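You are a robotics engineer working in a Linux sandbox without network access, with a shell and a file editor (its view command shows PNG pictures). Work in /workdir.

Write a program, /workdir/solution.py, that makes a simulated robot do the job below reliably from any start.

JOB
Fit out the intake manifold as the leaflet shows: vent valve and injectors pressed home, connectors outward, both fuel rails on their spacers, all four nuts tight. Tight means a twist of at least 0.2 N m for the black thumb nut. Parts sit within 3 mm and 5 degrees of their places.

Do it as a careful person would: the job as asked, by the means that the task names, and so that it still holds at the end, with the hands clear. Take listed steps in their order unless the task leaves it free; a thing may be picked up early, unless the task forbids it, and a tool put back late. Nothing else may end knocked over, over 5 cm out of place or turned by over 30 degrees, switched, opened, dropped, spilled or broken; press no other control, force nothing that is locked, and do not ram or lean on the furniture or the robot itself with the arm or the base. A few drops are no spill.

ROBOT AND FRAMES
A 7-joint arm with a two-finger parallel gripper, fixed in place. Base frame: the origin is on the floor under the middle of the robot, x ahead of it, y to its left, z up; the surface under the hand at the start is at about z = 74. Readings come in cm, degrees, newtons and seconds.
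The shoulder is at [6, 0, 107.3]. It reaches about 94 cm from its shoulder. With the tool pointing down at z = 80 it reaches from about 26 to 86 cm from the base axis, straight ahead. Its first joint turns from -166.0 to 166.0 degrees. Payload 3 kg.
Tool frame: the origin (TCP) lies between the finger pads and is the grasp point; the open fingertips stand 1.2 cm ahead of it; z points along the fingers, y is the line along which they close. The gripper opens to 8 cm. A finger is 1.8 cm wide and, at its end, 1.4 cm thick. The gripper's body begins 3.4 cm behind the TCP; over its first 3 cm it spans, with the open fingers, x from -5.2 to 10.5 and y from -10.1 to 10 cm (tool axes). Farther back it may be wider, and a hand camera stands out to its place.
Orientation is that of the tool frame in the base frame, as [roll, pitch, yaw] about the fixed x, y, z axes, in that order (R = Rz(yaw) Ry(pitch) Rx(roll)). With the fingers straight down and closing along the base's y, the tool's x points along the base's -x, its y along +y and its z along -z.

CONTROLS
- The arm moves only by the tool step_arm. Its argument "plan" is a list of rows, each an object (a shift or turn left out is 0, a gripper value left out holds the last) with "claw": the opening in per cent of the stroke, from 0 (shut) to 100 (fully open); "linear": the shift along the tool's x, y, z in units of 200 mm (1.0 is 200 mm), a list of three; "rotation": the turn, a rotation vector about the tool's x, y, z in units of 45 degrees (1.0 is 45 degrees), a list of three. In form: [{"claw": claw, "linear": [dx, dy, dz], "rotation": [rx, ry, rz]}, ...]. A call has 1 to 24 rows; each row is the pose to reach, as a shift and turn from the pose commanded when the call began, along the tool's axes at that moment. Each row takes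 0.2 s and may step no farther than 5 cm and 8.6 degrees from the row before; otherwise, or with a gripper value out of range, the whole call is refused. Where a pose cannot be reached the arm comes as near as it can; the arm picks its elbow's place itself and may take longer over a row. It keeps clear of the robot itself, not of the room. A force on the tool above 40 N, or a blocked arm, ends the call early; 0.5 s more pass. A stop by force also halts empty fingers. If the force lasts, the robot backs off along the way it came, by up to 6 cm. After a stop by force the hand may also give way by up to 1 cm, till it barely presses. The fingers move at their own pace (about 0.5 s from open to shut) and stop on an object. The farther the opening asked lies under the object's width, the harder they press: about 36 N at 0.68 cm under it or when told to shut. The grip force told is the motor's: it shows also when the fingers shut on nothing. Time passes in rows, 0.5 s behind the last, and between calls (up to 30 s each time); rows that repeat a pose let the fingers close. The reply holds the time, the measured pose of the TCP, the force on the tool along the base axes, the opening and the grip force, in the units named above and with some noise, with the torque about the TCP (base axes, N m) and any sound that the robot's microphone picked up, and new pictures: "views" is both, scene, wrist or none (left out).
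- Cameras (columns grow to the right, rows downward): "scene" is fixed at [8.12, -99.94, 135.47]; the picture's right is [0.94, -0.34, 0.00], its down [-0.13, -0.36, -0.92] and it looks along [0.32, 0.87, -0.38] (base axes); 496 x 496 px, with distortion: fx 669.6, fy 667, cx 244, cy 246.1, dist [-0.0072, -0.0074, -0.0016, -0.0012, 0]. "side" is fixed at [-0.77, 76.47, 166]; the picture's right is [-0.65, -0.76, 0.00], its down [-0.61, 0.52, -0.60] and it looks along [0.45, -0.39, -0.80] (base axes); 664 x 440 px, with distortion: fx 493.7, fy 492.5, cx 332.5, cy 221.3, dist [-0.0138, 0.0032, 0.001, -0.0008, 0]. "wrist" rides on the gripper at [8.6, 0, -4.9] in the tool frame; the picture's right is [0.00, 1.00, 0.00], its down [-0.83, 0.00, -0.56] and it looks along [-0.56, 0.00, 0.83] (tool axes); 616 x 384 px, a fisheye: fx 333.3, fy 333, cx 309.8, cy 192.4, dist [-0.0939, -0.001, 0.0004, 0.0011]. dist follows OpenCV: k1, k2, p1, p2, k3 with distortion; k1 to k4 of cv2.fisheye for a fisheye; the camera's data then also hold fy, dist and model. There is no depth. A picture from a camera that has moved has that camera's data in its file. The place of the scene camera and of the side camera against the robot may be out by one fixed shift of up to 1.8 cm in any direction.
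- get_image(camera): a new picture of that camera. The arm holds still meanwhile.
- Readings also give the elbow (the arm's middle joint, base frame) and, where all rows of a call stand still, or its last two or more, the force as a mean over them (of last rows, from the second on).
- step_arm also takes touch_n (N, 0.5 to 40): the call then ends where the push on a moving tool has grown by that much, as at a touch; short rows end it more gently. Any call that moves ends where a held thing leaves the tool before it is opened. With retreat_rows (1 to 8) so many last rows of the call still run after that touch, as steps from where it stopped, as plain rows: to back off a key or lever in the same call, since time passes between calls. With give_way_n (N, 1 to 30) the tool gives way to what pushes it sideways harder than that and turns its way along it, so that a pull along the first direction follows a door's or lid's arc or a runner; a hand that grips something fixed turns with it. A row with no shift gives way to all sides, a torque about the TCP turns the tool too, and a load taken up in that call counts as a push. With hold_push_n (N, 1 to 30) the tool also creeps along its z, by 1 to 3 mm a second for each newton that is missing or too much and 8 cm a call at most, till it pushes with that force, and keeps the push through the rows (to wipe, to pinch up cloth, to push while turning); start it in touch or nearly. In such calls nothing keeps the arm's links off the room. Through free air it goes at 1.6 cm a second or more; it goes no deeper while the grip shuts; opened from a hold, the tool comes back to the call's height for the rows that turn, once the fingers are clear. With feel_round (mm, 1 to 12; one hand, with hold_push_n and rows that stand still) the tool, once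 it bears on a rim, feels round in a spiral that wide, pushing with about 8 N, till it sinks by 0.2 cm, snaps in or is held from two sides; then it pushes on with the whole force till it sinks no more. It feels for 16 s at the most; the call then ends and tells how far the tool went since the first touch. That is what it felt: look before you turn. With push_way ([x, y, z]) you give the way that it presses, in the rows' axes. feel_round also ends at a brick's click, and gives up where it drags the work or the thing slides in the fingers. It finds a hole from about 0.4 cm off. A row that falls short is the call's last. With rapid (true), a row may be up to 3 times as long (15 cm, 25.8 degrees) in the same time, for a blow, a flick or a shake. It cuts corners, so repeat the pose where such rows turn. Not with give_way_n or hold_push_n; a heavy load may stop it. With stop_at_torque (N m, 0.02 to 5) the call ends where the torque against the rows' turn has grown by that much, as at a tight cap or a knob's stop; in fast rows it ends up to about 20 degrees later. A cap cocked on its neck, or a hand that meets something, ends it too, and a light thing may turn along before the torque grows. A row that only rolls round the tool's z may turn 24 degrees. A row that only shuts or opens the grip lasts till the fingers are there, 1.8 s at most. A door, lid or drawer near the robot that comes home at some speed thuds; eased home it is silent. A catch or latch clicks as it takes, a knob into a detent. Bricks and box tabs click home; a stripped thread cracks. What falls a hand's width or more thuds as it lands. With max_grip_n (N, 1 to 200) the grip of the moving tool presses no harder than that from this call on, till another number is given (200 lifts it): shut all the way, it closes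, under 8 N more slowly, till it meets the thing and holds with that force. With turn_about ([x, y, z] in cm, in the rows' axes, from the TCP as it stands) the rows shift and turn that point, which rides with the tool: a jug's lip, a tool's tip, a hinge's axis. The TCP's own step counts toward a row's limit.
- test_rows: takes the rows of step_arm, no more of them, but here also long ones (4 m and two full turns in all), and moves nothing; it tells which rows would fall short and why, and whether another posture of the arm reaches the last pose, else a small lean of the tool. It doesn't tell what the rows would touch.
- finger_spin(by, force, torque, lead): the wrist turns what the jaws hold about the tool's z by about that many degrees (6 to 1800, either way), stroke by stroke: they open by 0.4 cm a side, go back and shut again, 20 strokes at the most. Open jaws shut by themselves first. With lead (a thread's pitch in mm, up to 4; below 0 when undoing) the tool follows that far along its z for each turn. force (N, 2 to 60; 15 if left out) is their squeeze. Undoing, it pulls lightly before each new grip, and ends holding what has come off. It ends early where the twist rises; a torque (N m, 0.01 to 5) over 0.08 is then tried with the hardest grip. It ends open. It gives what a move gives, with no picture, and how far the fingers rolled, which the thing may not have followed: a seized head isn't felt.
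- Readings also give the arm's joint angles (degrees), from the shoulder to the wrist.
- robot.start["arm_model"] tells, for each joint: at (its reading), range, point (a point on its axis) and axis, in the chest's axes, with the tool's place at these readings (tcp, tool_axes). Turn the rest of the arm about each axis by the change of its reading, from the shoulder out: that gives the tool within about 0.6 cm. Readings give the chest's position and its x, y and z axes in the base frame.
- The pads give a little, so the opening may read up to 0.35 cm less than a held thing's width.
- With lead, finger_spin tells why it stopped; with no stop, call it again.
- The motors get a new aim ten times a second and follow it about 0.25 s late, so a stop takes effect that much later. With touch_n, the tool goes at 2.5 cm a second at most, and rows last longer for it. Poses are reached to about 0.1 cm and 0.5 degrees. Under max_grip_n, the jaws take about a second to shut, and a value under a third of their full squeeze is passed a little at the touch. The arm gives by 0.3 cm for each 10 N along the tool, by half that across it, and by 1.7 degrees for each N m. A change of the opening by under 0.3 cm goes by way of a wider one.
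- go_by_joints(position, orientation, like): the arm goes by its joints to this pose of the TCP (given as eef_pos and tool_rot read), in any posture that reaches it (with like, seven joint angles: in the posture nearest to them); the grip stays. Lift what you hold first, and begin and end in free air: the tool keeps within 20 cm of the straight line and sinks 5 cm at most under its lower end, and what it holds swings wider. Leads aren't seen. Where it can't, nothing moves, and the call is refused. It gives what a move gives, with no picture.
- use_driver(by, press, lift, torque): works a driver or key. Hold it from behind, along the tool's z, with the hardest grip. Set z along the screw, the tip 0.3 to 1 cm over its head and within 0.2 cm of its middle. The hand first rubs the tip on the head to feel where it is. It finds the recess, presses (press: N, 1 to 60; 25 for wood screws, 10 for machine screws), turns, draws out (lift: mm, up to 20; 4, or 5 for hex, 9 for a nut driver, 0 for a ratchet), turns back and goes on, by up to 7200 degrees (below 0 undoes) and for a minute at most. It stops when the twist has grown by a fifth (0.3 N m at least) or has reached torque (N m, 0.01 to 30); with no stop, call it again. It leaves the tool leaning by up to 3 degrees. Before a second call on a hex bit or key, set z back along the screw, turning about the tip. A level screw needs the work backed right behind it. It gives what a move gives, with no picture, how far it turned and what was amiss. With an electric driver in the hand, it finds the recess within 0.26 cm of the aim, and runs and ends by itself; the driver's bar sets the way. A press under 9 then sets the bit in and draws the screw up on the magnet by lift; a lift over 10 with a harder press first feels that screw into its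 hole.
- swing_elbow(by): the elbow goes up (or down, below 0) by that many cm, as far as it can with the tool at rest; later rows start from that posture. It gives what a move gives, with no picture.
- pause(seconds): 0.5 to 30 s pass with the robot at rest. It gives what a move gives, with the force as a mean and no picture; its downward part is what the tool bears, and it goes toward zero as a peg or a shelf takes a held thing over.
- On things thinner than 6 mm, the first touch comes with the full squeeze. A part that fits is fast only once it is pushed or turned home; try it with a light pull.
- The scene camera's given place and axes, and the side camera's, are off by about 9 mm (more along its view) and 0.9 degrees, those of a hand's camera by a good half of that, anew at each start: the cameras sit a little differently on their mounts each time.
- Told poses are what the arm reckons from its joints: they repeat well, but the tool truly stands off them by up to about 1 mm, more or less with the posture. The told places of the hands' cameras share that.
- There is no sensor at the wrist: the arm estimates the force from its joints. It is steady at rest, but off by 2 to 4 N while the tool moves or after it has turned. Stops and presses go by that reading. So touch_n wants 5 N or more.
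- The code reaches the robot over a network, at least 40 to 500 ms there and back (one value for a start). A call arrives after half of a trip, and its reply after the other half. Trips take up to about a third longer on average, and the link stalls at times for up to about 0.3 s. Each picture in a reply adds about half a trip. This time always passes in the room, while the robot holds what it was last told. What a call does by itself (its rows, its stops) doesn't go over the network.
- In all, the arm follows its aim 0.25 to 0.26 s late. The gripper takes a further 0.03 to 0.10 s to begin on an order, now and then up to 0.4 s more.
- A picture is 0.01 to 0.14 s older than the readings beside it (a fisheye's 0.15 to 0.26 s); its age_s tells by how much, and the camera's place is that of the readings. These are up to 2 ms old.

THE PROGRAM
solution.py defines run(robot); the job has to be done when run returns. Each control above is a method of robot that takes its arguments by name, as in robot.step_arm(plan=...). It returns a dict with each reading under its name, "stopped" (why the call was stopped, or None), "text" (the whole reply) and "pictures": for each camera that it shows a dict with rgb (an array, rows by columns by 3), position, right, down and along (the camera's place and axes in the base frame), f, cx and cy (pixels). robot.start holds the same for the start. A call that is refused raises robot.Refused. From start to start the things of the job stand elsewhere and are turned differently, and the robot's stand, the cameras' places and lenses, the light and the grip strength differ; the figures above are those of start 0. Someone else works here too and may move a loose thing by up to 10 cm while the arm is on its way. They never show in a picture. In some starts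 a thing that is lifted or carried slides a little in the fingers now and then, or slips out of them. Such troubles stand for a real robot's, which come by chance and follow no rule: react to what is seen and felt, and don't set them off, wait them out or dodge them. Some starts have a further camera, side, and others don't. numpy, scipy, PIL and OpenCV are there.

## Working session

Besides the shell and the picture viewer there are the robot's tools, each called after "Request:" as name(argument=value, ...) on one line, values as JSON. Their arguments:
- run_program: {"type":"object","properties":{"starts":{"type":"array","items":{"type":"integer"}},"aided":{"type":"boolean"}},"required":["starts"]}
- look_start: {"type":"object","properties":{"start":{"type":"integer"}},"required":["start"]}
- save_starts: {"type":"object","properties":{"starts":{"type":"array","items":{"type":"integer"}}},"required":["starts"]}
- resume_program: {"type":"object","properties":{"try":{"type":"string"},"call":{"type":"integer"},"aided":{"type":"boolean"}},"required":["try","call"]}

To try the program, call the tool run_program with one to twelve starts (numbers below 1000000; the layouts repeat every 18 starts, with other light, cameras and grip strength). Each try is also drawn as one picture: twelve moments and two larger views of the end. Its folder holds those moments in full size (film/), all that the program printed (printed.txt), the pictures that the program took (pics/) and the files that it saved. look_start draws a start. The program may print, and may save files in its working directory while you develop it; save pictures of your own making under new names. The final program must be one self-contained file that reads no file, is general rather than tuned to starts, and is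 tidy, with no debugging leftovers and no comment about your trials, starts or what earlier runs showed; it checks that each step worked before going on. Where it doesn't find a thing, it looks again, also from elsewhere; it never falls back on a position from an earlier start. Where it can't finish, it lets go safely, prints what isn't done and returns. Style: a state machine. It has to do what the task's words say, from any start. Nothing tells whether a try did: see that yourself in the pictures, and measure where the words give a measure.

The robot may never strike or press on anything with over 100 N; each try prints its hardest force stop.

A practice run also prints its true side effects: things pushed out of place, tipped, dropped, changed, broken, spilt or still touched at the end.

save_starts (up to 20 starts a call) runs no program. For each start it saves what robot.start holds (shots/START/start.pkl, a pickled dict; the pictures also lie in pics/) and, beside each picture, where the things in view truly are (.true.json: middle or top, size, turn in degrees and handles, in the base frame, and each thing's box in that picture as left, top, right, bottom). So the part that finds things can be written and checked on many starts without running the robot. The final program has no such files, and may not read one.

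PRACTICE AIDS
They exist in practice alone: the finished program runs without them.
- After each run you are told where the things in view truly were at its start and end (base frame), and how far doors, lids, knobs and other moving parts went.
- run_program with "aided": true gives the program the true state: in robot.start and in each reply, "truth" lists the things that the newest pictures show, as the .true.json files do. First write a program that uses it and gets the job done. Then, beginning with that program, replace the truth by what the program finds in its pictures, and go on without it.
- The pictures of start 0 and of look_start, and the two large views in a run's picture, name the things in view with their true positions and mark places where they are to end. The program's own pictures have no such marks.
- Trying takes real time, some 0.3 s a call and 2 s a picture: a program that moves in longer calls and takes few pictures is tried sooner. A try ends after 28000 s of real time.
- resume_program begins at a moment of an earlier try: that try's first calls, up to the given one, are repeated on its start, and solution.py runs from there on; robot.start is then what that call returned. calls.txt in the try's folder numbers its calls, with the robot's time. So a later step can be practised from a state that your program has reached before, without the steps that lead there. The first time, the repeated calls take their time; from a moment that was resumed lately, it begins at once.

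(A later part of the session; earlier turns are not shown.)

```bash
cd /workdir && cat src/i_job.py
```

```text
# -------------------------------------------------------------------------------- job

State = enum.Enum("State", "LOCATE SURVEY CHOOSE PICK SEARCH MOVE_ASIDE SHOVE RIGHT FIT TIGHTEN CHECK ADJUST RECOVER LEAVE DONE")

MISCOUNTS = (ArithmeticError, LookupError, ValueError, cv2.error)  # what a picture with too little in it may lead to
SURVEY_TARGETS = [(-12, -12), (-35, -5), (-28, 22), (0, 20), (28, 22), (38, -5), (14, -12)]  # about the manifold


class Job:
    """The state machine. Each state is a method that returns the next one."""

    def __init__(self, robot):
        self.robot, self.arm, self.steps = robot, Arm(robot), leaflet_steps()
        self.hand = self.world = self.planner = None
        self.thing = self.grasp = None  # the part being dealt with, and how it is to be taken
        self.bound_for = []             # the seats it may go to; none if it is only to be moved
        self.unchecked = []             # parts whose seats are to be looked at
        self.inspected = False          # whether all that the rails will cover has been looked at once more
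        self.gone_over = False          # whether all nuts have been tried once more
        self.views = []
        self.surveys = 0
        self.tries = collections.Counter()  # how often each state was entered since a seat was last filled

    def run(self):
        state = State.LOCATE
        while state is not State.DONE:
            note("==", state.name, self.thing.shape.name if self.thing else "", job=self)  #dev
            self.tries[state] += 1
            self.listen()
            try:
                state = getattr(self, state.name.lower())()
            except (Setback, self.robot.Refused, *MISCOUNTS) as trouble:
                note("SETBACK", trouble)  #dev
                state = State.DONE if state is State.LEAVE or not self.hand else State.RECOVER
        undone = collections.Counter(seat.shape.name for step in self.steps for seat in step if not seat.sound)
        print("Not done: " + ", ".join(f"{n} x {name}" for name, n in undone.items()) if undone else "The manifold is fitted out.")

    @property
    def seats(self):
        """The empty seats of the leaflet's first step that has any."""
        return next(filter(None, ([seat for seat in step if not seat.done] for step in self.steps)), [])

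    @property
    def home(self):
        return self.world.frame @ self.thing.seat.pose

    def listen(self):
        """A snap tells that the valve or injector nearest the hand has gone home, a pop that it has come loose."""
        while self.arm.sounds and self.world:
            sound, place = self.arm.sounds.pop(0)
            seat = min(self.steps[0] + self.steps[1], key=lambda s: norm(level(self.world.frame(s.pose.p) - place)))
            seat.fast = sound == "snap"

    def overlook(self, target, distance, turned, lean):
        """A picture from high above the bench, where nothing is in the way."""
        for more in (0, 10, 20, 30, 40):
            goal = viewpoint(target, distance, heading(target - self.arm.chain.shoulder) + turned, lean + more)
            path = self.arm.sweep(goal)[0]
            if path:
                self.arm.glide(path, opening=8, rest=2, look=True)
                break
        return self.arm.picture()

    def candidates(self):
        """Parts worth taking next, the most urgent first, each with the seats it may go to and the cost allowed."""
        def gap(thing, others):
            return clearance([Pose(thing.middle - 2 * UP)], PROBE, others, 30.0)[0]

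        world, seats, coming, small = self.world, self.seats, [], []
        for step in self.steps:
            coming = coming + [seat for seat in step if not seat.done]
            for thing in world.loose(step[0].shape) if coming and step[0].shape is not RAIL else ():
                small.append(thing)
                if thing.hemmed is None:
                    thing.hemmed = self.planner.hemmed_in(thing, coming)
        due = sorted(world.loose(seats[0].shape), key=lambda t: gap(t, [world.casting]))
        yield from ((t, [], np.inf) for t in small if t.hemmed and t not in due)
        yield from ((t, seats, np.inf) for t in due if t.hemmed)
        yield from ((t, seats, limit) for limit in (CARRY, np.inf) for t in due if not t.hemmed)
        yield from ((t, [], np.inf) for t in small if due and t not in due and gap(t, due) < 6)

    def locate(self):
        """Finds the manifold and, by it, how the camera sits on the hand."""
        arm, foot = self.arm, level(self.arm.chain.shoulder) + BENCH_HEIGHT * UP
        for azimuth in sorted((0, 40, -40, 80, -80), key=lambda a: abs(a - heading(arm.pose.p - foot))):
            frame, _ = find_manifold(self.overlook(foot + turn(UP, azimuth) @ EX * 50, 50, 0, 15))
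            if frame:
                views = [self.overlook(frame.p, 46, 0, 10)]
                frame, count = find_manifold(views[0])
                if count > 6:
                    break
        else:
            raise Setback("the manifold is not in sight")
        across = wrap(heading(frame.R[:, 1]) - heading(frame.p - foot))
        views += [self.overlook(frame(6.5 * UP), 34, turned, lean) for turned, lean in ((-80, 25), (85, 25), (165, 15), (across, 42))]
        frame, mount = align(frame, views)
        self.world = World(frame)
        self.hand = Hand(arm, Sight(self.world, views[0]))
        self.planner = self.hand.planner
        self.views = views + [self.overlook(frame([u, v, 0]), 38, 0, 8) for u, v in SURVEY_TARGETS]
        for view in self.views:
            view.remount(mount)
        arm.mount = self.hand.sight.calibrate(self.views, mount)
        return State.SURVEY

    def survey(self):
        """Takes stock of the bench, each time from other places. A part that is missing may be in a seat."""
        self.surveys += 1
        self.thing = None
        if not self.views:
            turned, spread = (45, -45)[self.surveys % 2], (1.0, 0.8, 1.25)[self.surveys % 3]
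            self.views = [self.hand.look(self.world.frame([spread * u, spread * v, 2]), 36, side * turned, 15)
                          for side in (1, -1) for u, v in SURVEY_TARGETS[::side]]
        views, self.views = self.views, []
        self.hand.surveyor.take_stock(views)
        self.unchecked += [Thing(seat.shape, self.world.frame @ seat.pose, seat=seat)
                           for seat in self.seats if not self.world.loose(seat.shape)]
        return State.CHOOSE

    def choose(self):
        """Settles on what to do next."""
        if self.seats and self.seats[0].shape is RAIL and not self.inspected:
            covered = [np.sign(rail.seat.pose.p[1]) for rail in self.world.fitted(RAIL)]
            self.unchecked += [t for t in self.world.things if t.seat and np.sign(t.seat.pose.p[1]) not in covered]
            self.inspected = True
        if not self.seats and not self.gone_over:
            self.unchecked, self.gone_over = self.world.fitted(NUT), True
            for nut in self.unchecked:
                nut.seat.fast = False
        if self.unchecked:
            self.thing = min(self.unchecked, key=lambda t: norm(t.middle - self.arm.pose.p))
            self.unchecked.remove(self.thing)
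            return State.CHECK
        if not self.seats or self.tries[State.PICK] > 25:
            return State.LEAVE
        for self.thing, self.bound_for, limit in self.candidates():
            self.grasp = self.planner.grasp(self.thing, self.bound_for, limit)
            if self.grasp:
                return State.PICK
        return State.SURVEY if self.tries[State.SURVEY] < 3 else State.LEAVE

    def pick(self):
        """Looks at the part from close by, since it may have been moved, and takes it."""
        hand, planner, thing = self.hand, self.planner, self.thing
        planner.failed.append(self.grasp.pose)
        if not hand.confirm(thing, hand.approach(thing, self.grasp)):
            return State.SEARCH
        planner.failed.remove(self.grasp.pose)
        grasp = planner.grasp(thing, self.bound_for)
        if not grasp:
            return State.CHOOSE
        note("grasp c%.1f w%.1f/%.1f" % (grasp.cost, grasp.width, grasp.opening), grasp.direct, tool=grasp.pose)  #dev
        planner.failed.append(grasp.pose)
        as_planned = hand.pick(thing, grasp)
        if as_planned:
            planner.failed.remove(grasp.pose)
        if is_shoved(thing, grasp):
            return State.SHOVE
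        hand.lift()
        return State.RIGHT if grasp.direct and as_planned else State.MOVE_ASIDE

    def search(self):
        """Finds the part anew, about where it was last."""
        self.world.things = self.world.others(self.thing)
        found = self.hand.search(self.thing.shape, self.thing.middle)
        return State.CHOOSE if found or self.tries[State.SURVEY] >= 3 else State.SURVEY

    def move_aside(self):
        self.hand.put_down()
        return State.SEARCH

    def shove(self):
        self.hand.shove()
        return State.SEARCH

    def right(self):
        for _ in range(4):
            cost, degrees = self.planner.righting(self.thing, self.hand.hold, self.seats)
            if degrees is None:
                break
            self.hand.right(degrees)
        return State.FIT

    def fit(self):
        hand, arm, thing = self.hand, self.arm, self.thing
        for _ in range(3):
            placing = self.planner.placing(thing, hand.hold, self.seats)
            if not np.isfinite(placing.cost):
                break
            note("placing c%.1f" % placing.cost, placing.seat.pose.p, tool=placing.pose)  #dev
            goal, seat = hand.line_up(placing), placing.seat
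            went_in = hand.lay(goal) if thing.shape is RAIL else hand.insert(goal, seat)
            note("home", went_in, np.round(arm.pose.p - goal.p, 2), *[s for s, _ in arm.sounds])  #dev
            if went_in:
                thing.seat = seat
                hand.release()
                return State.TIGHTEN if thing.shape is NUT else State.CHECK
            hand.shift((goal.p[2] + seat.depth + 2.4 - arm.aim.p[2]) * UP, step=0.5)
            self.planner.failed.append(goal)
        return State.MOVE_ASIDE

    def tighten(self):
        self.thing.seat.fast = self.hand.tighten(self.thing, self.home)
        return State.CHECK

    def check(self):
        """Looks at a fitted part, and has it put right if it is not fast, home, upright and facing outward."""
        thing, seat, shape, home = self.thing, self.thing.seat, self.thing.shape, self.home
        known, was_done = thing in self.world.things, seat.done
        if not self.hand.measure(thing, home):
            thing.seat, seat.done, seat.sound, seat.fast = None, False, False, False
            return State.SEARCH if known else State.CHOOSE
        if not known:
            self.world.things.append(thing)
        rise = (thing.pose(shape.points) - home(shape.points))[:, 2]
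        askew = not shape.round and angle(level(thing.pose.R[:, 1]), home.R[:, 1]) > 2.7 + 0.35 * seat.corrections
        seat.sound = rise.mean() < 0.2 and rise.max() < 0.6 and not askew and (seat.fast or shape in (SPACER, RAIL))
        seat.done = seat.sound or seat.corrections >= 4
        if seat.done:
            if not was_done:
                self.tries.clear()
            return State.CHOOSE
        seat.corrections += 1
        if shape is RAIL or (rise.mean() > 0.5 and seat.corrections == 3):
            thing.seat = None
            return State.CHOOSE
        return State.TIGHTEN if shape is NUT else State.ADJUST

    def adjust(self):
        self.hand.adjust(self.thing, self.home)
        self.thing.seat.fast = True
        return State.CHECK

    def recover(self):
        """Gets the hand clear and empty, and finds again the part that it dealt with."""
        hand, arm, thing = self.hand, self.arm, self.thing
        if self.tries[State.RECOVER] > 12:
            return State.LEAVE
        if hand.part and arm.gap > EMPTY:
            arm.grip()
            if arm.gap > EMPTY:
                arm.move(arm.aim.shifted(2 * UP), step=0.7)
                return State.MOVE_ASIDE
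        if hand.part:
            hand.release()
            self.inspected &= thing.shape is not RAIL
            below = [seat for seat in self.bound_for if norm(level(self.world.frame(seat.pose.p) - thing.pose.p)) < 1.5]
            thing.seat = below[0] if below else None
        else:
            if arm.squeeze > 2:
                arm.open(arm.gap + 2 * SLACK)
            arm.move(arm.aim.shifted(-4 * arm.aim.axis), step=1.5)
        return State.CHOOSE if not thing else State.CHECK if thing.seat else State.SEARCH

    def leave(self):
        """Sets down what the hand may still hold, and takes it clear of the work."""
        if self.hand.part:
            self.arm.move(self.arm.aim.shifted((self.world.bench - self.arm.aim.p[2]) * UP), step=0.4, touch_n=7)
            self.hand.release()
        self.hand.travel(self.planner.viewpoint(self.world.frame.p, 45), opening=8, rest=2)
        return State.DONE


def run(robot):
    Job(robot).run()
```

```bash
cd /workdir && cat src/c_shapes.py src/d_world.py
```

```text
# ----------------------------------------------------------------------------- shapes

YELLOW, BRASS, RED, BLUE, GREEN, BLACK, METAL, BRIGHT, WOOD, PAPER, MAT, OTHER = range(12)


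def evidence(rgb):
    """How much balanced colours look like each of the materials above, from 0 to 1."""
    r, g, b = np.moveaxis(rgb, -1, 0)
    top, least = np.maximum(np.maximum(r, g), b) + 10, np.minimum(np.minimum(r, g), b)
    warm, teal, gold = (r - b) / top, (g - r) / top, (g - b) / top
    tint = np.maximum(abs(warm), abs(teal))
    return np.stack([
        ramp(gold, 0.22, 0.42) * ramp(teal, 0.12, 0),
        ramp(gold, 0.14, 0.26) * ramp(warm, -0.02, 0.1) * ramp(teal, -0.45, -0.3),
        ramp(teal, -0.3, -0.55) * ramp(gold, 0.3, 0.15),
        ramp(gold, -0.1, -0.28) * ramp(warm, -0.25, -0.45),
        ramp(gold, 0.1, 0.22) * ramp(teal, 0.1, 0.25),
        ramp(top, 130, 90) * ramp(tint, 0.26, 0.15),
        ramp(top, 60, 130) * ramp(tint, 0.28, 0.12),
        ramp(least, 40, 280),
        ramp(least, 80, 120) * ramp(warm, 0.04, 0.1) * ramp(gold, 0.3, 0.2),
        ramp(least, 80, 130) * ramp(tint, 0.22, 0.12),
        ramp(teal, 0.14, 0.24) * ramp(abs(gold), 0.2, 0.12),
        0 * top], -1)


class Shape:
    """A thing's outside, made of turned outlines and blocks.

    turned: (x, y, [(radius, z, material up to here), ...]), from the foot round to the top
    blocks: (middle, half sizes, material)
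    rods:   (middle, half length, radius), the bulk of the turned parts for keeping clear
    """

    def __init__(self, name, turned=(), blocks=(), rods=(), key=OTHER, rests=(), grain=0.25):
        self.name, self.key, self.grain = name, key, grain
        self.round = not blocks
        self.bands = np.array([(x, y, *a[:2], b[0], b[1] + 1e-3 * (a[1] == b[1]), b[2])
                               for x, y, line in turned for a, b in zip(line, line[1:])]).reshape(-1, 7)
        self.blocks = np.array([(*middle, *half, material) for middle, half, material in blocks]).reshape(-1, 7)
        self.solids = np.array([(*middle, *half, 0) for middle, half, _ in blocks]
                               + [(*middle, 0, 0, half, radius) for middle, half, radius in rods])
        self.boxes = np.c_[self.solids[:, :3], self.solids[:, 3:6] + self.solids[:, 6:] * [1, 1, 0]]
        self.rims, self.skin = [], []
        for band in self.bands:
            self.cover_band(*band)
        for block in self.blocks:
            self.cover_block(block[:3], block[3:6], block[6])
        self.rims, self.skin = np.unique(np.round(self.rims, 2), axis=0), np.array(self.skin)
        self.points = self.rims[:, :3]
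        self.middle = (self.points.min(0) + self.points.max(0)) / 2
        self.height, self.radius = self.points[:, 2].max(), self.points[:, 0].max()
        self.core = self.middle * UP
        marked = self.skin[self.skin[:, 6] == key, :3]
        self.mark = marked.mean(0) if len(marked) else self.middle
        self.rests = [np.eye(3), *rests]

    def cover_band(self, x, y, r0, z0, r1, z1, material):
        for r, z in ((r0, z0), (r1, z1)):
            self.rims += [(x + r * c, y + r * s, z, -s, c, 0) for c, s, _ in circle(4 * int(1.6 * r / self.grain + 1)) if r]
        length = np.hypot(r1 - r0, z1 - z0)
        count = int(length * (r0 + r1) * np.pi / (2 * self.grain) ** 2) + 1
        for k in range(count):
            t, c, s = (k + 0.5) / count, np.cos(2.4 * len(self.skin)), np.sin(2.4 * len(self.skin))
            r, out = r0 + t * (r1 - r0), (z1 - z0) / length
            self.skin.append((x + r * c, y + r * s, z0 + t * (z1 - z0), out * c, out * s, (r0 - r1) / length, material))

    def cover_block(self, middle, half, material):
        def steps(size, pitch):
            count = int(2 * size / pitch) + 1
            return ((np.arange(count) + 0.5) / count * 2 - 1) * size

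        for k in range(3):
            (a, b, c), (ha, hb, hc) = np.roll(np.eye(3), k, 0), np.roll(half, k)
            for side in (-1, 1):
                self.rims += [(*(middle + t * a + side * hb * b + other * hc * c), *a)
                              for other in (-1, 1) for t in steps(ha, min(self.grain, ha / 2))]
                self.skin += [(*(middle + side * ha * a + s * b + t * c), *(side * a), material)
                              for s in steps(hb, 2.2 * self.grain) for t in steps(hc, 2.2 * self.grain)]

    def aspects(self):
        """Some points of the skin, directions all round, and how much each point tells when seen from each."""
        skin, ways = self.skin[::len(self.skin) // 130 + 1], sphere(200)
        share = np.bincount(skin[:, 6].astype(int))[skin[:, 6].astype(int)]
        shown = [self.cast(eye, unit(skin[:, :3] - eye))[0] > norm(skin[:, :3] - eye) - 0.1 for eye in self.middle + 40 * ways]
        return skin, ways, shown * ramp(ways @ skin[:, 3:6].T, 0.1, 0.7) / np.sqrt(share)

    def outline(self, eye):
        """Points, with directions, on all rims and on the flanks of turned parts as seen from eye."""
        found = [self.rims]
        for x, y, r0, z0, r1, z1, _ in self.bands:
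            away = eye[:2] - (x, y)
            share = (r0 + (r1 - r0) * (eye[2] - z0) / (z1 - z0)) / (norm(away) + 1e-9)
            count = int(abs(z1 - z0) / self.grain + 0.7)
            if abs(share) < 1 and count:
                t = (np.arange(count)[:, None] + 0.5) / count
                for a in np.arctan2(away[1], away[0]) + np.arccos(share) * np.array([-1, 1]):
                    foot, top = (np.array([x + r * np.cos(a), y + r * np.sin(a), z]) for r, z in ((r0, z0), (r1, z1)))
                    found.append(np.c_[foot + t * (top - foot), np.tile(unit(top - foot), (count, 1))])
        found = np.concatenate(found)
        return found[:, :3], found[:, 3:]

    def cast(self, eye, rays):
        """How far each ray goes until it meets the shape, and which material it meets."""
        x, y, r0, z0, r1, z1, material = self.bands.T
        dx, dy, dz = rays.T[:, :, None]
        slope = (r1 - r0) / (z1 - z0)
        radius, x, y = r0 + slope * (eye[2] - z0), eye[0] - x, eye[1] - y
        a, b = dx ** 2 + dy ** 2 - (slope * dz) ** 2 + 1e-12, x * dx + y * dy - radius * slope * dz
        square = b * b - a * (x * x + y * y - radius ** 2)
        depths = [np.full((len(rays), 1), 1e5)]
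        for sign in (-1, 1):
            t = (sign * np.sqrt(np.maximum(square, 0)) - b) / a
            z = eye[2] + t * dz
            depths.append(np.where((square > 0) & (t > 0) & ((z - z0) * (z - z1) <= 0), t, np.inf))
        depths.append(enter_boxes(eye - self.blocks[:, :3], rays[:, None], self.blocks[:, 3:6]))
        depths = np.concatenate(depths, 1)
        return depths.min(1), np.r_[OTHER, material, material, self.blocks[:, 6]].astype(int)[depths.argmin(1)]


def enter_boxes(eye, rays, half):
    """How far rays go until they enter boxes; all is given in the boxes' own frames."""
    inverse = 1 / (rays + 1e-12)
    middle, spread = -eye * inverse, half * abs(inverse)
    near, far = middle - spread, middle + spread
    near = np.maximum(np.maximum(near[..., 0], near[..., 1]), near[..., 2])
    far = np.minimum(np.minimum(far[..., 0], far[..., 1]), far[..., 2])
    return np.where((near < far) & (near > 0), near, np.inf)


def slab(name, x, y, z, material):
    return Shape(name, blocks=[((0, 0, z / 2), (x / 2, y / 2, z / 2), material)], key=material, grain=0.12 * np.sqrt(x + y))


# The manifold's frame: on the bench under its middle, x from the throttle to the blind end.
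PITCH, PORT_ROW, STUD_ROW = 11.18, 10.2, 7.8
PORTS = np.array([[k * PITCH, side * PORT_ROW, 6.3] for side in (-1, 1) for k in (-1.5, -0.5, 0.5, 1.5)])
POSTS = np.array([[k * PITCH, side * STUD_ROW, 9.0] for side in (-1, 1) for k in (-1, 1)])
VENT = np.array([6.0, 0.0, 10.3])
STUD_TOP = 14.3
LEDGE = np.array([20.0, 0.0, 9.0])  # the upper edge of the plenum's blind end

LYING, UPENDED = turn(EY, 90), turn(EY, 180)

MANIFOLD = Shape(
    "manifold",
    turned=[(x, y, [(1.2, z - 1.2), (1.2, z, OTHER), (bore + 0.22, z, BRIGHT), (bore, z - 0.25, BRIGHT),
                    (bore, z - 1.2, BLACK), (0, z - 1.19, BLACK)])
            for (x, y, z), bore in zip([VENT, *PORTS], [0.6] + 8 * [0.69])]
    + [(x, y, [(0.95, 1.8), (0.95, z, OTHER), (0.3, z, OTHER), (0.3, z + 0.7, OTHER), (0.3, STUD_TOP - 0.08, BRIGHT),
               (0.22, STUD_TOP, BRIGHT), (0, STUD_TOP, BRIGHT)]) for x, y, z in POSTS],
    rods=[((x, y, z - 1.2), 1.2, 1.2) for x, y, z in [*PORTS, VENT]]
    + [((x, y, z / 2), z / 2, 0.95) for x, y, z in POSTS] + [((x, y, STUD_TOP - 3), 3, 0.3) for x, y, _ in POSTS])
CASTING = Shape(
    "casting",
    blocks=[((0, 0, 6), (20, 5, 3), METAL), ((-21.4, 0, 6), (1.4, 2.7, 2.7), METAL)]
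    + [((0, side * 9.8, 1), (21.1, 2.5, 1.05), METAL) for side in (-1, 1)]
    + [((x, np.sign(y) * at, top / 2 + 1), (1.85, half, top / 2 - 1), METAL)
       for x, y, _ in PORTS for at, half, top in ((6, 1, 7.3), (7.6, 0.6, 6.7), (8.8, 0.6, 5.7), (10.5, 1.1, 4.6))], grain=9)
INJECTOR = Shape(
    "injector",
    turned=[(0, 0, [(0, 0), (0.44, 0, METAL), (0.54, 0.12, METAL), (0.54, 0.35, METAL), (0.67, 0.52, GREEN),
                    (0.56, 0.7, GREEN), (0.62, 0.8, METAL), (0.62, 1.38, BLACK), (0.95, 1.38, METAL),
                    (0.95, 1.68, METAL), (0.85, 1.68, METAL), (0.85, 2.9, METAL), (0.95, 2.9, YELLOW),
                    (0.95, 4.9, YELLOW), (0.65, 5.22, YELLOW), (0.62, 5.92, BLACK), (0.67, 6.1, BLUE),
                    (0.54, 6.27, BLUE), (0.54, 6.5, METAL), (0.44, 6.6, METAL), (0, 6.6, METAL)])],
    blocks=[((0, 1.7, 3.95), (0.68, 0.93, 0.57), BLACK)],
    rods=[((0, 0, 3.3), 3.3, 0.65), ((0, 0, 3.25), 1.9, 0.95)], key=YELLOW,
    rests=[LYING @ turn(UP, roll) for roll in (-10, 90, 190)] + [turn(EX, -58)])
VALVE = Shape(
    "vent valve",
    turned=[(0, 0, [(0, 0), (0.5, 0, BRASS), (0.55, 0.1, BRASS), (0.55, 1.08, BRASS), (0.98, 1.08, BRASS),
                    (0.98, 2.7, BRASS), (0.4, 3.08, BRASS), (0.4, 3.58, BRASS), (0.49, 3.58, BRASS),
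                    (0.35, 4.17, BRASS), (0, 4.17, BRASS)])],
    rods=[((0, 0, 2.1), 2.1, 0.5), ((0, 0, 1.95), 0.87, 1.0)], key=BRASS, rests=[LYING])
SPACER = Shape(
    "spacer",
    turned=[(0, 0, [(0, 0), (0.74, 0, BLUE), (0.8, 0.06, BLUE), (0.8, 2.94, BLUE), (0.74, 3, BLUE), (0, 3, BLUE)])],
    rods=[((0, 0, 1.5), 1.5, 0.8)], key=BLUE, rests=[LYING], grain=0.18)
NUT = Shape(
    "nut",
    turned=[(0, 0, [(0, 0), (0.8, 0, BLACK), (0.8, 0.6, BLACK), (1.28, 0.65, BLACK), (1.28, 1.6, BLACK),
                    (1.18, 1.7, BLACK), (0, 1.7, BLACK)])],
    rods=[((0, 0, 0.85), 0.85, 1.3)], key=BLACK, rests=[LYING, UPENDED], grain=0.2)
EARS = np.array([[k * PITCH, STUD_ROW - PORT_ROW, 1.6] for k in (-1, 1)])
RAIL = Shape(
    "fuel rail",
    turned=[(x, y, [(0.38, z), (1.0, z, RED), (1.0, z + 0.8, RED), (0.38, z + 0.8, RED), (0.38, z, RED)])
            for x, y, z in EARS],
    blocks=[((0, 0, 1.2), (20.1, 1.06, 1.16), RED)] + [((x, y + 0.95, z + 0.4), (0.8, 0.4, 0.4), RED) for x, y, z in EARS]
    + [((side * 20.6, 0, 1.2), (0.5, 0.6, 0.6), BLACK) for side in (-1, 1)],
    rods=[((x, y, z + 0.4), 0.4, 1.0) for x, y, z in EARS], key=RED, grain=0.4,
    rests=[turn(EX, roll) for roll in (90, 180, 270)])
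RACK = slab("injector rack", 11.1, 21.6, 1.9, WOOD)
BOARD = slab("peg board", 10.7, 21.6, 0.75, WOOD)
BLOCK = slab("valve block", 4.4, 4.4, 1.8, WOOD)
LEAFLET = slab("leaflet", 42.0, 0.3, 29.7, PAPER)
LEAFLET_LEAN = 28.6
PEGS = Shape("pegs", turned=[(0, 0, [(0.25, 0.75), (0.25, 2.0, WOOD)])],
             rods=[((x, y, 1.0), 1.0, 0.25) for x in (-2.65, 2.65) for y in (2.7, 8.0)])


# ------------------------------------------------------------------------------ world

class Thing:
    def __init__(self, shape, pose, score=1.0, views=(), seat=None):
        self.shape, self.pose, self.score = shape, pose, score
        self.seat = seat    # where it is fitted
        self.views = views  # the pictures it was found in
        self.hemmed = None  # whether parts yet to be fitted would bar the way to it

    @property
    def middle(self):
        return self.pose(self.shape.middle)


class Seat:
    """A part's place in the manifold's frame, and how far above it the part first meets its bore or stud."""

    def __init__(self, shape, place, depth):
        self.shape, self.depth = shape, depth
        self.pose = Pose(place, turn(UP, 0 if place[1] >= 0 else 180))
        self.cramped = (shape is INJECTOR) * ramp(norm(level(place - VENT)), 21, 11)
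        self.fast = False   # its part has snapped in, or is pressed or screwed down
        self.sound = False  # its part was found to be as it should
        self.done = False   # nothing more is to be done here
        self.corrections = 0


def leaflet_steps():
    """The seats, step by step."""
    return [[Seat(VALVE, VENT - 1.1 * UP, 1.1)],
            [Seat(INJECTOR, port - 1.3 * UP, 1.3) for port in PORTS],
            [Seat(SPACER, post, 5.3) for post in POSTS],
            [Seat(RAIL, np.array([0, side * PORT_ROW, 10.4]), 2.3) for side in (-1, 1)],
            [Seat(NUT, post + 3.8 * UP, 1.5) for post in POSTS]]


def hand_boxes(gap):
    """The hand's bulk in the tool frame, as rows of middle and half sizes. The fingers come first."""
    spans = [((-x, x), side * (gap / 2 + np.array(y)), z) for x, y, z in
             ((0.9, (0, 1.4), (-0.8, 1.2)), (0.95, (0.1, 1.85), (-1.6, -0.8)), (1.05, (0.3, 2.55), (-3.4, -1.6)))
             for side in (-1, 1)]
    spans += [((-2, 2), (-10.1, 10.1), (-9, -3.4)), ((-5.3, -2), (-1.7, 1.7), (-9, -4.5)),
              ((-3.2, 3.2), (-10.3, 10.3), (-12.3, -8.3)), ((6.3, 11), (-1.8, 1.8), (-9.5, -5.1)),
              ((2, 6.5), (-1.8, 1.8), (-10, -7.3)), ((-4.6, 4.6), (-4.6, 4.6), (-27, -10)),
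              ((-3.2, 3.2), (-9, -4), (-16, -11))]
    spans = np.array(spans)
    return np.c_[spans.mean(2), np.ptp(spans, axis=2) / 2]


def solids_of(things):
    """Middles, axes, half sizes and radii of all the boxes and rods of these things."""
    middles = np.concatenate([t.pose(t.shape.solids[:, :3]) for t in things])
    axes = np.concatenate([[t.pose.R] * len(t.shape.solids) for t in things])
    sizes = np.concatenate([t.shape.solids[:, 3:] for t in things])
    return middles, axes, sizes[:, :3], sizes[:, 3]


def clearance(poses, boxes, things, enough=2.0):
    """For each pose the gap between boxes that ride on it and the things; negative where they overlap."""
    p, R = stack(poses)
    middles, axes, half, radius = solids_of(things)
    bounds = half + radius[:, None] * [1, 1, 0]
    least = np.full(len(p), enough)
    for box in boxes:
        between = (p + R @ box[:3])[:, None] - middles
        rough = norm(np.maximum(abs(np.einsum("psi,sij->psj", between, axes)) - bounds, 0)) - norm(box[3:6])
        i, k = np.nonzero(rough < least[:, None])
        own = np.swapaxes(R[i], 1, 2) @ axes[k]
        offset = np.einsum("ni,nij->nj", between[i, k], axes[k])
        crossed = np.cross(own[:, :, None], np.eye(3)).reshape(-1, 9, 3)
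        lines = unit(np.concatenate([own, np.broadcast_to(np.eye(3), own.shape), crossed + 1e-6], 1))
        gaps = (abs(lines @ offset[..., None]) - abs(lines) @ half[k][..., None])[..., 0]
        gaps -= radius[k, None] * norm(lines[..., :2]) + abs(lines @ np.swapaxes(own, 1, 2)) @ box[3:6]
        np.minimum.at(least, i, gaps.max(1, initial=-99))
    return least


def lowest(poses, boxes):
    p, R = stack(poses)
    return p[:, 2] + (R[:, 2] @ boxes[:, :3].T - abs(R[:, 2]) @ boxes[:, 3:6].T).min(1)


class World:
    """What is known to be on the bench."""

    def __init__(self, frame):
        self.manifold, self.casting = Thing(MANIFOLD, frame), Thing(CASTING, frame)
        self.things = [self.manifold, self.casting]
        self.mat = None  # the outline of the bench's top

    @property
    def frame(self):
        return self.manifold.pose

    @property
    def bench(self):
        return self.frame.p[2]

    @property
    def bulky(self):
        return [t for t in self.things if t.shape is not PEGS]

    def others(self, *skipped):
        return [t for t in self.things if t not in skipped]

    def loose(self, shape):
        return [t for t in self.things if t.shape is shape and t.seat is None]

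    def fitted(self, shape):
        return [t for t in self.things if t.shape is shape and t.seat is not None]

    def margin(self, point):
        """How far inside the bench's edge a point lies."""
        return cv2.pointPolygonTest(self.mat, (float(point[0]), float(point[1])), True)

    def floor(self, point):
        """Height of what a thing at this point would lie on."""
        middles, axes, half, _ = solids_of([t for t in self.things if t.shape in (CASTING, RACK, BOARD, BLOCK)])
        drop = enter_boxes(np.einsum("si,sij->sj", point - middles, axes), -axes[:, 2], half).min()
        return max(self.bench, point[2] - drop)

    @staticmethod
    def explains(view, pixel, things):
        """Whether one of these things lies along the pixel's ray."""
        if not things:
            return False
        middles, axes, half, radius = solids_of(things)
        eye = np.einsum("si,sij->sj", view.pose.p - middles, axes)
        return np.isfinite(enter_boxes(eye, view.ray(pixel) @ axes, half + radius[:, None] * [0.9, 0.9, 0] + 0.1)).any()

    @staticmethod
    def beside_fingers(view, points):
        fingers, rays = hand_boxes(view.gap)[:6], (points - view.pose.p) @ view.tool.R
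        return enter_boxes(view.tool.local(view.pose.p) - fingers[:, :3], rays[:, None], fingers[:, 3:] + 0.1).min(1) > 1

    def hidden(self, eye, points, skipped=()):
        """Which points have a known thing in front of them."""
        rays, hidden = points - eye, np.zeros(len(points), bool)
        middles, axes, half, radius = solids_of(self.others(*skipped))
        half = half + radius[:, None] * [0.9, 0.9, 0]
        cone = angle(rays, rays.mean(0)).max() + np.degrees(np.arcsin(np.minimum(1, norm(half) / norm(middles - eye))))
        for k in np.nonzero((angle(middles - eye, rays.mean(0)) < cone) | (norm(half) > norm(middles - eye)))[0]:
            hidden |= enter_boxes((eye - middles[k]) @ axes[k], rays @ axes[k], half[k]) < 1 - 0.3 / norm(rays)
        return hidden

    def shows(self, view, points, skipped=()):
        """Which points lie in the picture with neither a finger nor a known thing in front."""
        seen = view.holds(view.project(points))
        if seen.any():
            seen[seen] = self.beside_fingers(view, points[seen]) & ~self.hidden(view.pose.p, points[seen], skipped)
        return seen
```

```bash
cd /workdir && cat ex/dev.py ex/devrun.py ed.py ls.py; python3 ls.py 028_start108 30:70 v | cut -c1-260
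```

```text
import pickle, time as _time, sys as _sys
LOG=open('log.txt','w',buffering=1)
class Rec:
    def __init__(s,robot):
        s.r=robot; s.start=robot.start; s.Refused=robot.Refused; s.f=open('log.pkl','wb'); s.n=0; s.tag=''; s.t0=_time.time(); s.last=robot.start; s.truth=robot.start.get('truth')
        pickle.dump(dict(robot.start,tag='start',n=0),s.f)
    def __getattr__(s,name):
        fn=getattr(s.r,name)
        def call(**a):
            t=_time.time(); o=fn(**a); s.n+=1
            if o.get('truth'): s.truth=o['truth']
            if 'eef_pos' in o: s.last=o
            d=dict(o,tag=s.tag,n=s.n,call=name,args=a)
            for k in ('eef_pos','tool_rot','finger_gap','joint angles'): d.setdefault(k,s.last[k])
            pickle.dump(d,s.f); s.f.flush()
            x={k:v for k,v in a.items() if k not in('plan','views','position','orientation','like')}
            if 'eef_pos' in o:
                print('  #%d %s%s%s %s t=%.0f/%.0f(%.1f) p=%s F=%s gap=%.2f/%.0f %s'%(s.n,'' if name=='step_arm' else name,len(a.get('plan',[])) or '','P' if o.get('pictures') else '',x or '',o['time_s'],_time.time()-s.t0,_time.time()-t,o['eef_pos'],o['wrist_force'],o['finger_gap'],o['grip_force'],(o['stopped'] or '')[:70]),
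                 {k:v for k,v in o.items() if k not in KN and not k.startswith('stopped')} or '',file=LOG)
            else: print('  #%d %s %s'%(s.n,name,o['text'][:200] if name!='get_image' else ''),file=LOG)
            return o
        return call
KN=['stopped', 'text', 'time_s', 'eef_pos', 'tool_rot', 'wrist_force', 'torque', 'finger_gap', 'grip_force', 'joint angles', 'elbow', "joints allow a turn about the tool's z of", 'chest position', 'chest axes', 'truth', 'pictures', 'tag','mean force','stops so far','hardest press of base, trunk or arm so far']
def jpath(arm,goal):
    q,st=arm.chain.inverse([goal])
    if not np.isfinite(st[0]): print('unreachable',goal.p,q,file=LOG); return None
    p,R,_,_=arm.chain.forward(np.linspace(arm.joints,q[0],30)[1:-1])
    z=np.linspace(arm.aim.p[2],goal.p[2],30)[1:-1]; p[:,2]=np.maximum(p[:,2],z)
    arm.want=q[0]
    return [Pose(a,b) for a,b in zip(p,R)]+[goal]
def go(arm,goal,**kw):
    path=jpath(arm,goal)
    if path:
        arm.glide(path,**kw); print('    q',arm.joints,arm.want.round(0),np.round(goal.apart(arm.pose),2),file=LOG)
    return path
def tru(robot,name,near):
    l=[t for t in robot.truth or [] if name in t['name']]
    if l:
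        t=min(l,key=lambda t:norm(np.array(t['centre'])-near)); print('    truth',t['name'],t['centre'],t['yaw'],t['tilt'],t['foot_top_z'],file=LOG); return np.array(t['centre'])

import os,traceback
np.set_printoptions(precision=2,suppress=True,linewidth=170)
DEV={}
def note(*a,job=None,shape=None,pose=None,tool=None):
    r=DEV.get('robot'); a=list(a)
    if job: DEV['job']=job; r.tag=a[1]; a.append('t=%.0f'%r.last['time_s']); dump(job,a[1])
    w=DEV['job'].world
    if tool is not None:
        R=w.frame.R.T@tool.R; a+=[w.frame.local(tool.p).round(1),'h%d p%d r%d'%(heading(np.cross(R[:,1],UP)),np.degrees(np.arcsin(R[2,0])),np.degrees(np.arcsin(R[2,1])))]
    if shape is not None:
        c=pose(shape.middle); a+=['at',w.frame.local(c).round(1),'t%.0f'%angle(pose.axis,UP)]
        l=[t for t in r.truth or [] if shape.name in t['name'] and norm(t['centre']-c)<3]
        if l:
            t=min(l,key=lambda t:norm(t['centre']-c)); a+=['TRUE',(t['centre']-c)@DEV['job'].arm.pose.R,'t%s y%s/%.0f'%(t['tilt'],t['yaw'],heading(pose.R[:,0]))]
        DEV.setdefault('fits',open('fits.pkl','ab')); pickle.dump((r.n,a[0],shape.name,pose.p,pose.R),DEV['fits']); DEV['fits'].flush()
    print(*a,file=LOG)
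SHAPES={s.name:s for s in (INJECTOR,VALVE,SPACER,NUT,RAIL,RACK,BOARD,BLOCK,LEAFLET,PEGS)}
def dump(job,state):
    if not job.world or job.world.mat is None: return
    w=job.world; seats=sum(job.steps,[]); P=lambda o:(o.p,o.R)
    d=dict(n=DEV['robot'].n,state=state,time=DEV['robot'].last['time_s'],pos=DEV['robot'].last['eef_pos'],frame=P(w.frame),mat=w.mat,mount=P(job.arm.mount),gain=job.hand.sight.gain,done=[s.done for s in seats],
           things=[(t.shape.name,P(t.pose),seats.index(t.seat) if t.seat else None) for t in w.things[2:]])
    with open('states.pkl','ab') as f: pickle.dump(d,f)
def restore(job,d):
    w=job.world=World(Pose(*d['frame'])); w.mat=d['mat']; seats=sum(job.steps,[])
    for s,x in zip(seats,d['done']): s.done=s.sound=s.fast=x
    for n,p,k in d['things']:
        w.things.append(Thing(SHAPES[n],Pose(*p))); w.things[-1].seat=None if k is None else seats[k]
    si=Sight.__new__(Sight); si.world=w; si.gain=d['gain']; job.arm.mount=Pose(*d['mount']); job.arm.view=None
    job.hand=Hand(job.arm,si); job.planner=job.hand.planner
def states(folder):
    out=[]
    try:
        f=open(folder+'/states.pkl','rb')
        while True: out.append(pickle.load(f))
    except Exception: return out
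def run(robot):
    import glob
    robot=DEV['robot']=Rec(robot); job=Job(robot)
    if robot.start['time_s']>1:
        s=os.getcwd().split('_start')[-1].split('_')[0]
        c=[d for f in glob.glob(f'/workdir/runs/*_start{s}')+glob.glob(f'/workdir/runs/*_start{s}_*') for d in states(f) if d['state']=='CHOOSE']
        d=min(c,key=lambda d:norm(np.array(d['pos'])-robot.start['eef_pos'])+abs(d['time']-robot.start['time_s'])/100)
        print('resume',d['n'],d['time'],robot.start['time_s'],file=LOG); restore(job,d); job.locate=lambda:State.CHOOSE; robot.n=d['n']
    if 'STOP' in globals():
        ch=job.choose; job.choose=lambda:State.LEAVE if STOP(job) else ch()
    try: job.run()
    except Exception: print(traceback.format_exc(),file=LOG); print(traceback.format_exc()[-600:])
def sub(p,*pairs):
    p='/workdir/src/'+p if '/' not in p else p; s=open(p).read()
    for a,b in zip(pairs[::2],pairs[1::2]):
        assert s.count(a)==1,(s.count(a),a); s=s.replace(a,b)
    open(p,'w').write(s)
def fn(p,name,new):
    """replace a def (method or function) by new text"""
    import re
    p='/workdir/src/'+p; s=open(p).read(); m=list(re.finditer(r'^( *)def %s\('%name,s,re.M)); assert len(m)==1,(name,len(m)); m=m[0]
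    e=re.compile(r'\n+(?= {0,%d}\S)|\n*\Z'%len(m[1])).search(s,m.end())
    open(p,'w').write((s[:m.start()]+new.strip('\n') if new.strip() else s[:m.start()].rstrip('\n'))+s[e.start():])
import sys,re
# ls.py run [from:to call] [v]: compact log ; default only anomalies
run=sys.argv[1]; a,b=map(int,sys.argv[2].split(':')) if len(sys.argv)>2 else (0,9999); mode=sys.argv[3] if len(sys.argv)>3 else 's'
n=0; out=''
def sq(l): return re.sub(r'\[ ','[',re.sub(r' +\]',']',re.sub(r' +',' ',l)))
for l in open(f'runs/{run}/log.txt'):
    l=l.rstrip(); m=re.match(r'  #(\d+)',l)
    if m: n=int(m[1])
    if not a<=n<=b: continue
    if m:
        if mode=='v': out+='\n '+sq(re.sub(r" t=\S+|'|,|\{'stops so far[^}]*\}|, 'stops so far[^}]*|stopped in ",'',l)).replace('the force on the tool changed by as much as was','TOUCH')[:170]
        continue
    l=sq(l)
    if mode in 'vn': out+='\n'+l; continue
    w=l.split()
    if not w: continue
    if w[0]=='==':
        if w[1]=='PICK': out+='\n%d %s'%(n,w[-2][:3])
        elif w[1] not in('CHOOSE','RIGHT','FIT','CHECK','RECOVER'): out+=' '+w[1]
    elif w[0]=='confirm': out+=' %s%s%s'%(w[2],'/1' if w[1]=='1' else '',re.search(r'at (\[.*?\] t\d+)',l)[1])
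    elif w[0]=='grasp': out+=' %s %s%s'%(w[1],w[-2],w[-1] if w[-1]!='r0' else '')
    elif w[0]=='hold': out+=' H%s/%.0f'%(w[1][1:],float(re.search(r'slant (\S+)',l)[1]))
    elif w[0]=='placing': out+=' >%s'%w[1]
    elif w[0]=='line': pass
    elif w[0]=='felt': out+=' felt'
    elif w[0]=='home': out+=' '+l.replace('home True ','')
    elif w[0]=='check': out+=' '+l.split(' at ')[0].replace('check 0','C')+(' '+w[-1] if 'TRUE' in l else '')
    else: out+=' | '+l
print(out.replace('-0.','-.').replace(' 0.',' .').replace('[0.','[.'))

  #30 3 p=[51.04 18.13 85.82] F=[-6.4 -3.0 12.7] gap=1.91/25
  #31 3 p=[51.04 18.13 85.82] F=[-7.6 -3.3 15.0] gap=1.91/25
  #32 3 p=[51.03 18.13 85.83] F=[-8.9 -2.8 16.8] gap=1.91/25
  #33 3 p=[51.04 18.14 85.78] F=[-7.9 -4.1 17.9] gap=1.91/25
home True [.08 .1 -.09] snap
  #34 1 p=[51.04 18.14 85.79] F=[.5 -3.2 -1.3] gap=2.81/0
  #35 4 p=[51.05 18.12 90.36] F=[.1 -.7 -1.8] gap=2.81/0
== CHECK vent valve t=128
  #36 9P p=[47.17 16.46 95.63] F=[2.0 -1.0 -2.5] gap=8.00/0
  #37 10P p=[55.03 19.63 95.53] F=[1.8 -4.6 -2.7] gap=8.00/0
check .90 [-.04 .05 .05] [-1.2 -1.9 -.2] at [5.9 .1 11.3] t2
== CHOOSE vent valve t=134
== PICK injector t=134
  #38 15P p=[34.74 45.53 82.52] F=[2.3 -.3 -3.4] gap=4.99/0
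confirm 3 .73 [.3 2.55] at [-21.7 -15.6 .7] t90 TRUE [-.06 .04 -.21] t90 y102.0/-80
grasp c3.4 w3.7/5.0 True [-21.9 -15. 1.7] h101 p-9 r-2
  #39 4 p=[34.71 45.89 82.68] F=[2.9 -1.3 -2.0] gap=4.99/0
  #40 15 {touch_n: 7} p=[35.92 45.87 75.74] F=[.2 -.9 .2] gap=4.99/0
  #41 1 {max_grip_n: 200} p=[35.92 45.86 75.76] F=[1.2 -1.4 1.3] gap=1.24/25
  #42 4 p=[35.91 45.83 78.75] F=[.1 -.2 -1.1] gap=1.24/25
== MOVE_ASIDE injector t=147
  #43 24 p=[38.84 -4.78 78.56] F=[-.5 -1.4 -.4] gap=1.24/25
  #44 12 p=[55.23 -16.27 79.18] F=[.7 -.9 -.9] gap=1.24/25 {out of reach approached as far as the arm can: row 9 (row 9: joint 6 7 at its end (1 is at the shoulder); sh
SETBACK out of reach, approached as far as the arm can
== RECOVER injector t=157
  #45 1 {max_grip_n: 200} p=[55.23 -16.25 79.2] F=[-.5 .3 .1] gap=1.24/25
  #46 3 p=[55.08 -16.16 80.45] F=[-.4 .0 -2.2] gap=1.24/24 {out of reach approached as far as the arm can: row 3 (row 3: joint 6 7 at its end (1 is at the shoulder); sho
== MOVE_ASIDE injector t=159
  #47 12 p=[39.64 -23.93 79.04] F=[.1 -.6 -2.2] gap=1.24/26
  #48 10 {touch_n: 6} p=[39.65 -23.92 76.03] F=[-.3 .0 2.2] gap=1.24/26
  #49 1 p=[39.65 -23.92 76.04] F=[-.5 .0 2.3] gap=2.76/0
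  #50 4 p=[38.65 -24.13 81.41] F=[-.2 -1.1 2.5] gap=2.76/0
== SEARCH injector t=168
  #51 20P p=[39.93 -23.88 84.79] F=[-.4 1.0 1.6] gap=8.00/0 {out of reach approached as far as the arm can: row 5 (row 5: joint 6 7 at its end (1 is at the shoulder); sho
SETBACK out of reach, approached as far as the arm can
== RECOVER injector t=170
  #52 3 p=[39.73 -23.91 85.37] F=[-.1 .2 1.2] gap=8.00/0 {out of reach approached as far as the arm can: row 1 (row 1: joint 6 7 at its end (1 is at the shoulder); short
== SEARCH injector t=171
  #53 17P p=[39.65 -23.73 85.85] F=[.4 2.0 .6] gap=8.00/0 {out of reach approached as far as the arm can: row 2 (row 2: joint 6 7 at its end (1 is at the shoulder); shor
SETBACK out of reach, approached as far as the arm can
== RECOVER injector t=172
  #54 3 p=[39.47 -23.77 86.4] F=[-.5 .5 1.4] gap=8.00/0 {out of reach approached as far as the arm can: row 1 (row 1: joint 6 7 at its end (1 is at the shoulder); short 
== SEARCH injector t=173
  #55 17P p=[39.41 -23.66 86.93] F=[-.9 1.9 .7] gap=8.00/0 {out of reach approached as far as the arm can: row 2 (row 2: joint 6 7 at its end (1 is at the shoulder); sho
SETBACK out of reach, approached as far as the arm can
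== RECOVER injector t=174
  #56 3 p=[39.22 -23.63 87.46] F=[.0 1.6 2.4] gap=8.00/0 {out of reach approached as far as the arm can: row 1 (row 1: joint 6 7 at its end (1 is at the shoulder); short 
== SEARCH injector t=176
  #57 16P p=[39.19 -23.49 87.72] F=[-1.0 -.4 1.6] gap=8.00/0 {out of reach approached as far as the arm can: row 2 (row 2: joint 6 7 at its end (1 is at the shoulder); sh
SETBACK out of reach, approached as far as the arm can
== RECOVER injector t=177
  #58 3 p=[38.97 -23.5 88.28] F=[.1 1.3 -.3] gap=8.00/0 {out of reach approached as far as the arm can: row 1 (row 1: joint 6 7 at its end (1 is at the shoulder); short 
== SEARCH injector t=178
  #59 20P p=[38.89 -23.41 88.51] F=[-1.0 2.0 2.3] gap=8.00/0 {out of reach approached as far as the arm can: row 2 (row 2: joint 6 7 at its end (1 is at the shoulder); sho
SETBACK out of reach, approached as far as the arm can
== RECOVER injector t=179
  #60 3 p=[38.76 -23.41 89.01] F=[.1 3.5 1.2] gap=8.00/0 {out of reach approached as far as the arm can: row 1 (row 1: joint 6 7 at its end (1 is at the shoulder); short 
== SEARCH injector t=180
  #61 go_by_joints p=[38.74 -22.86 94.65] F=[-.6 1.0 1.2] gap=8.00/0
  #62 5P p=[38.78 -22.94 94.73] F=[.4 1.2 -.6] gap=8.00/0
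  #63 18P p=[38.11 -24.67 94.67] F=[-1.3 .9 1.8] gap=8.00/0
== CHOOSE injector t=191
== LEAVE injector t=191
  #64 17 p=[50.47 23.59 110.56] F=[.0 -.7 2.0] gap=8.00/0
```

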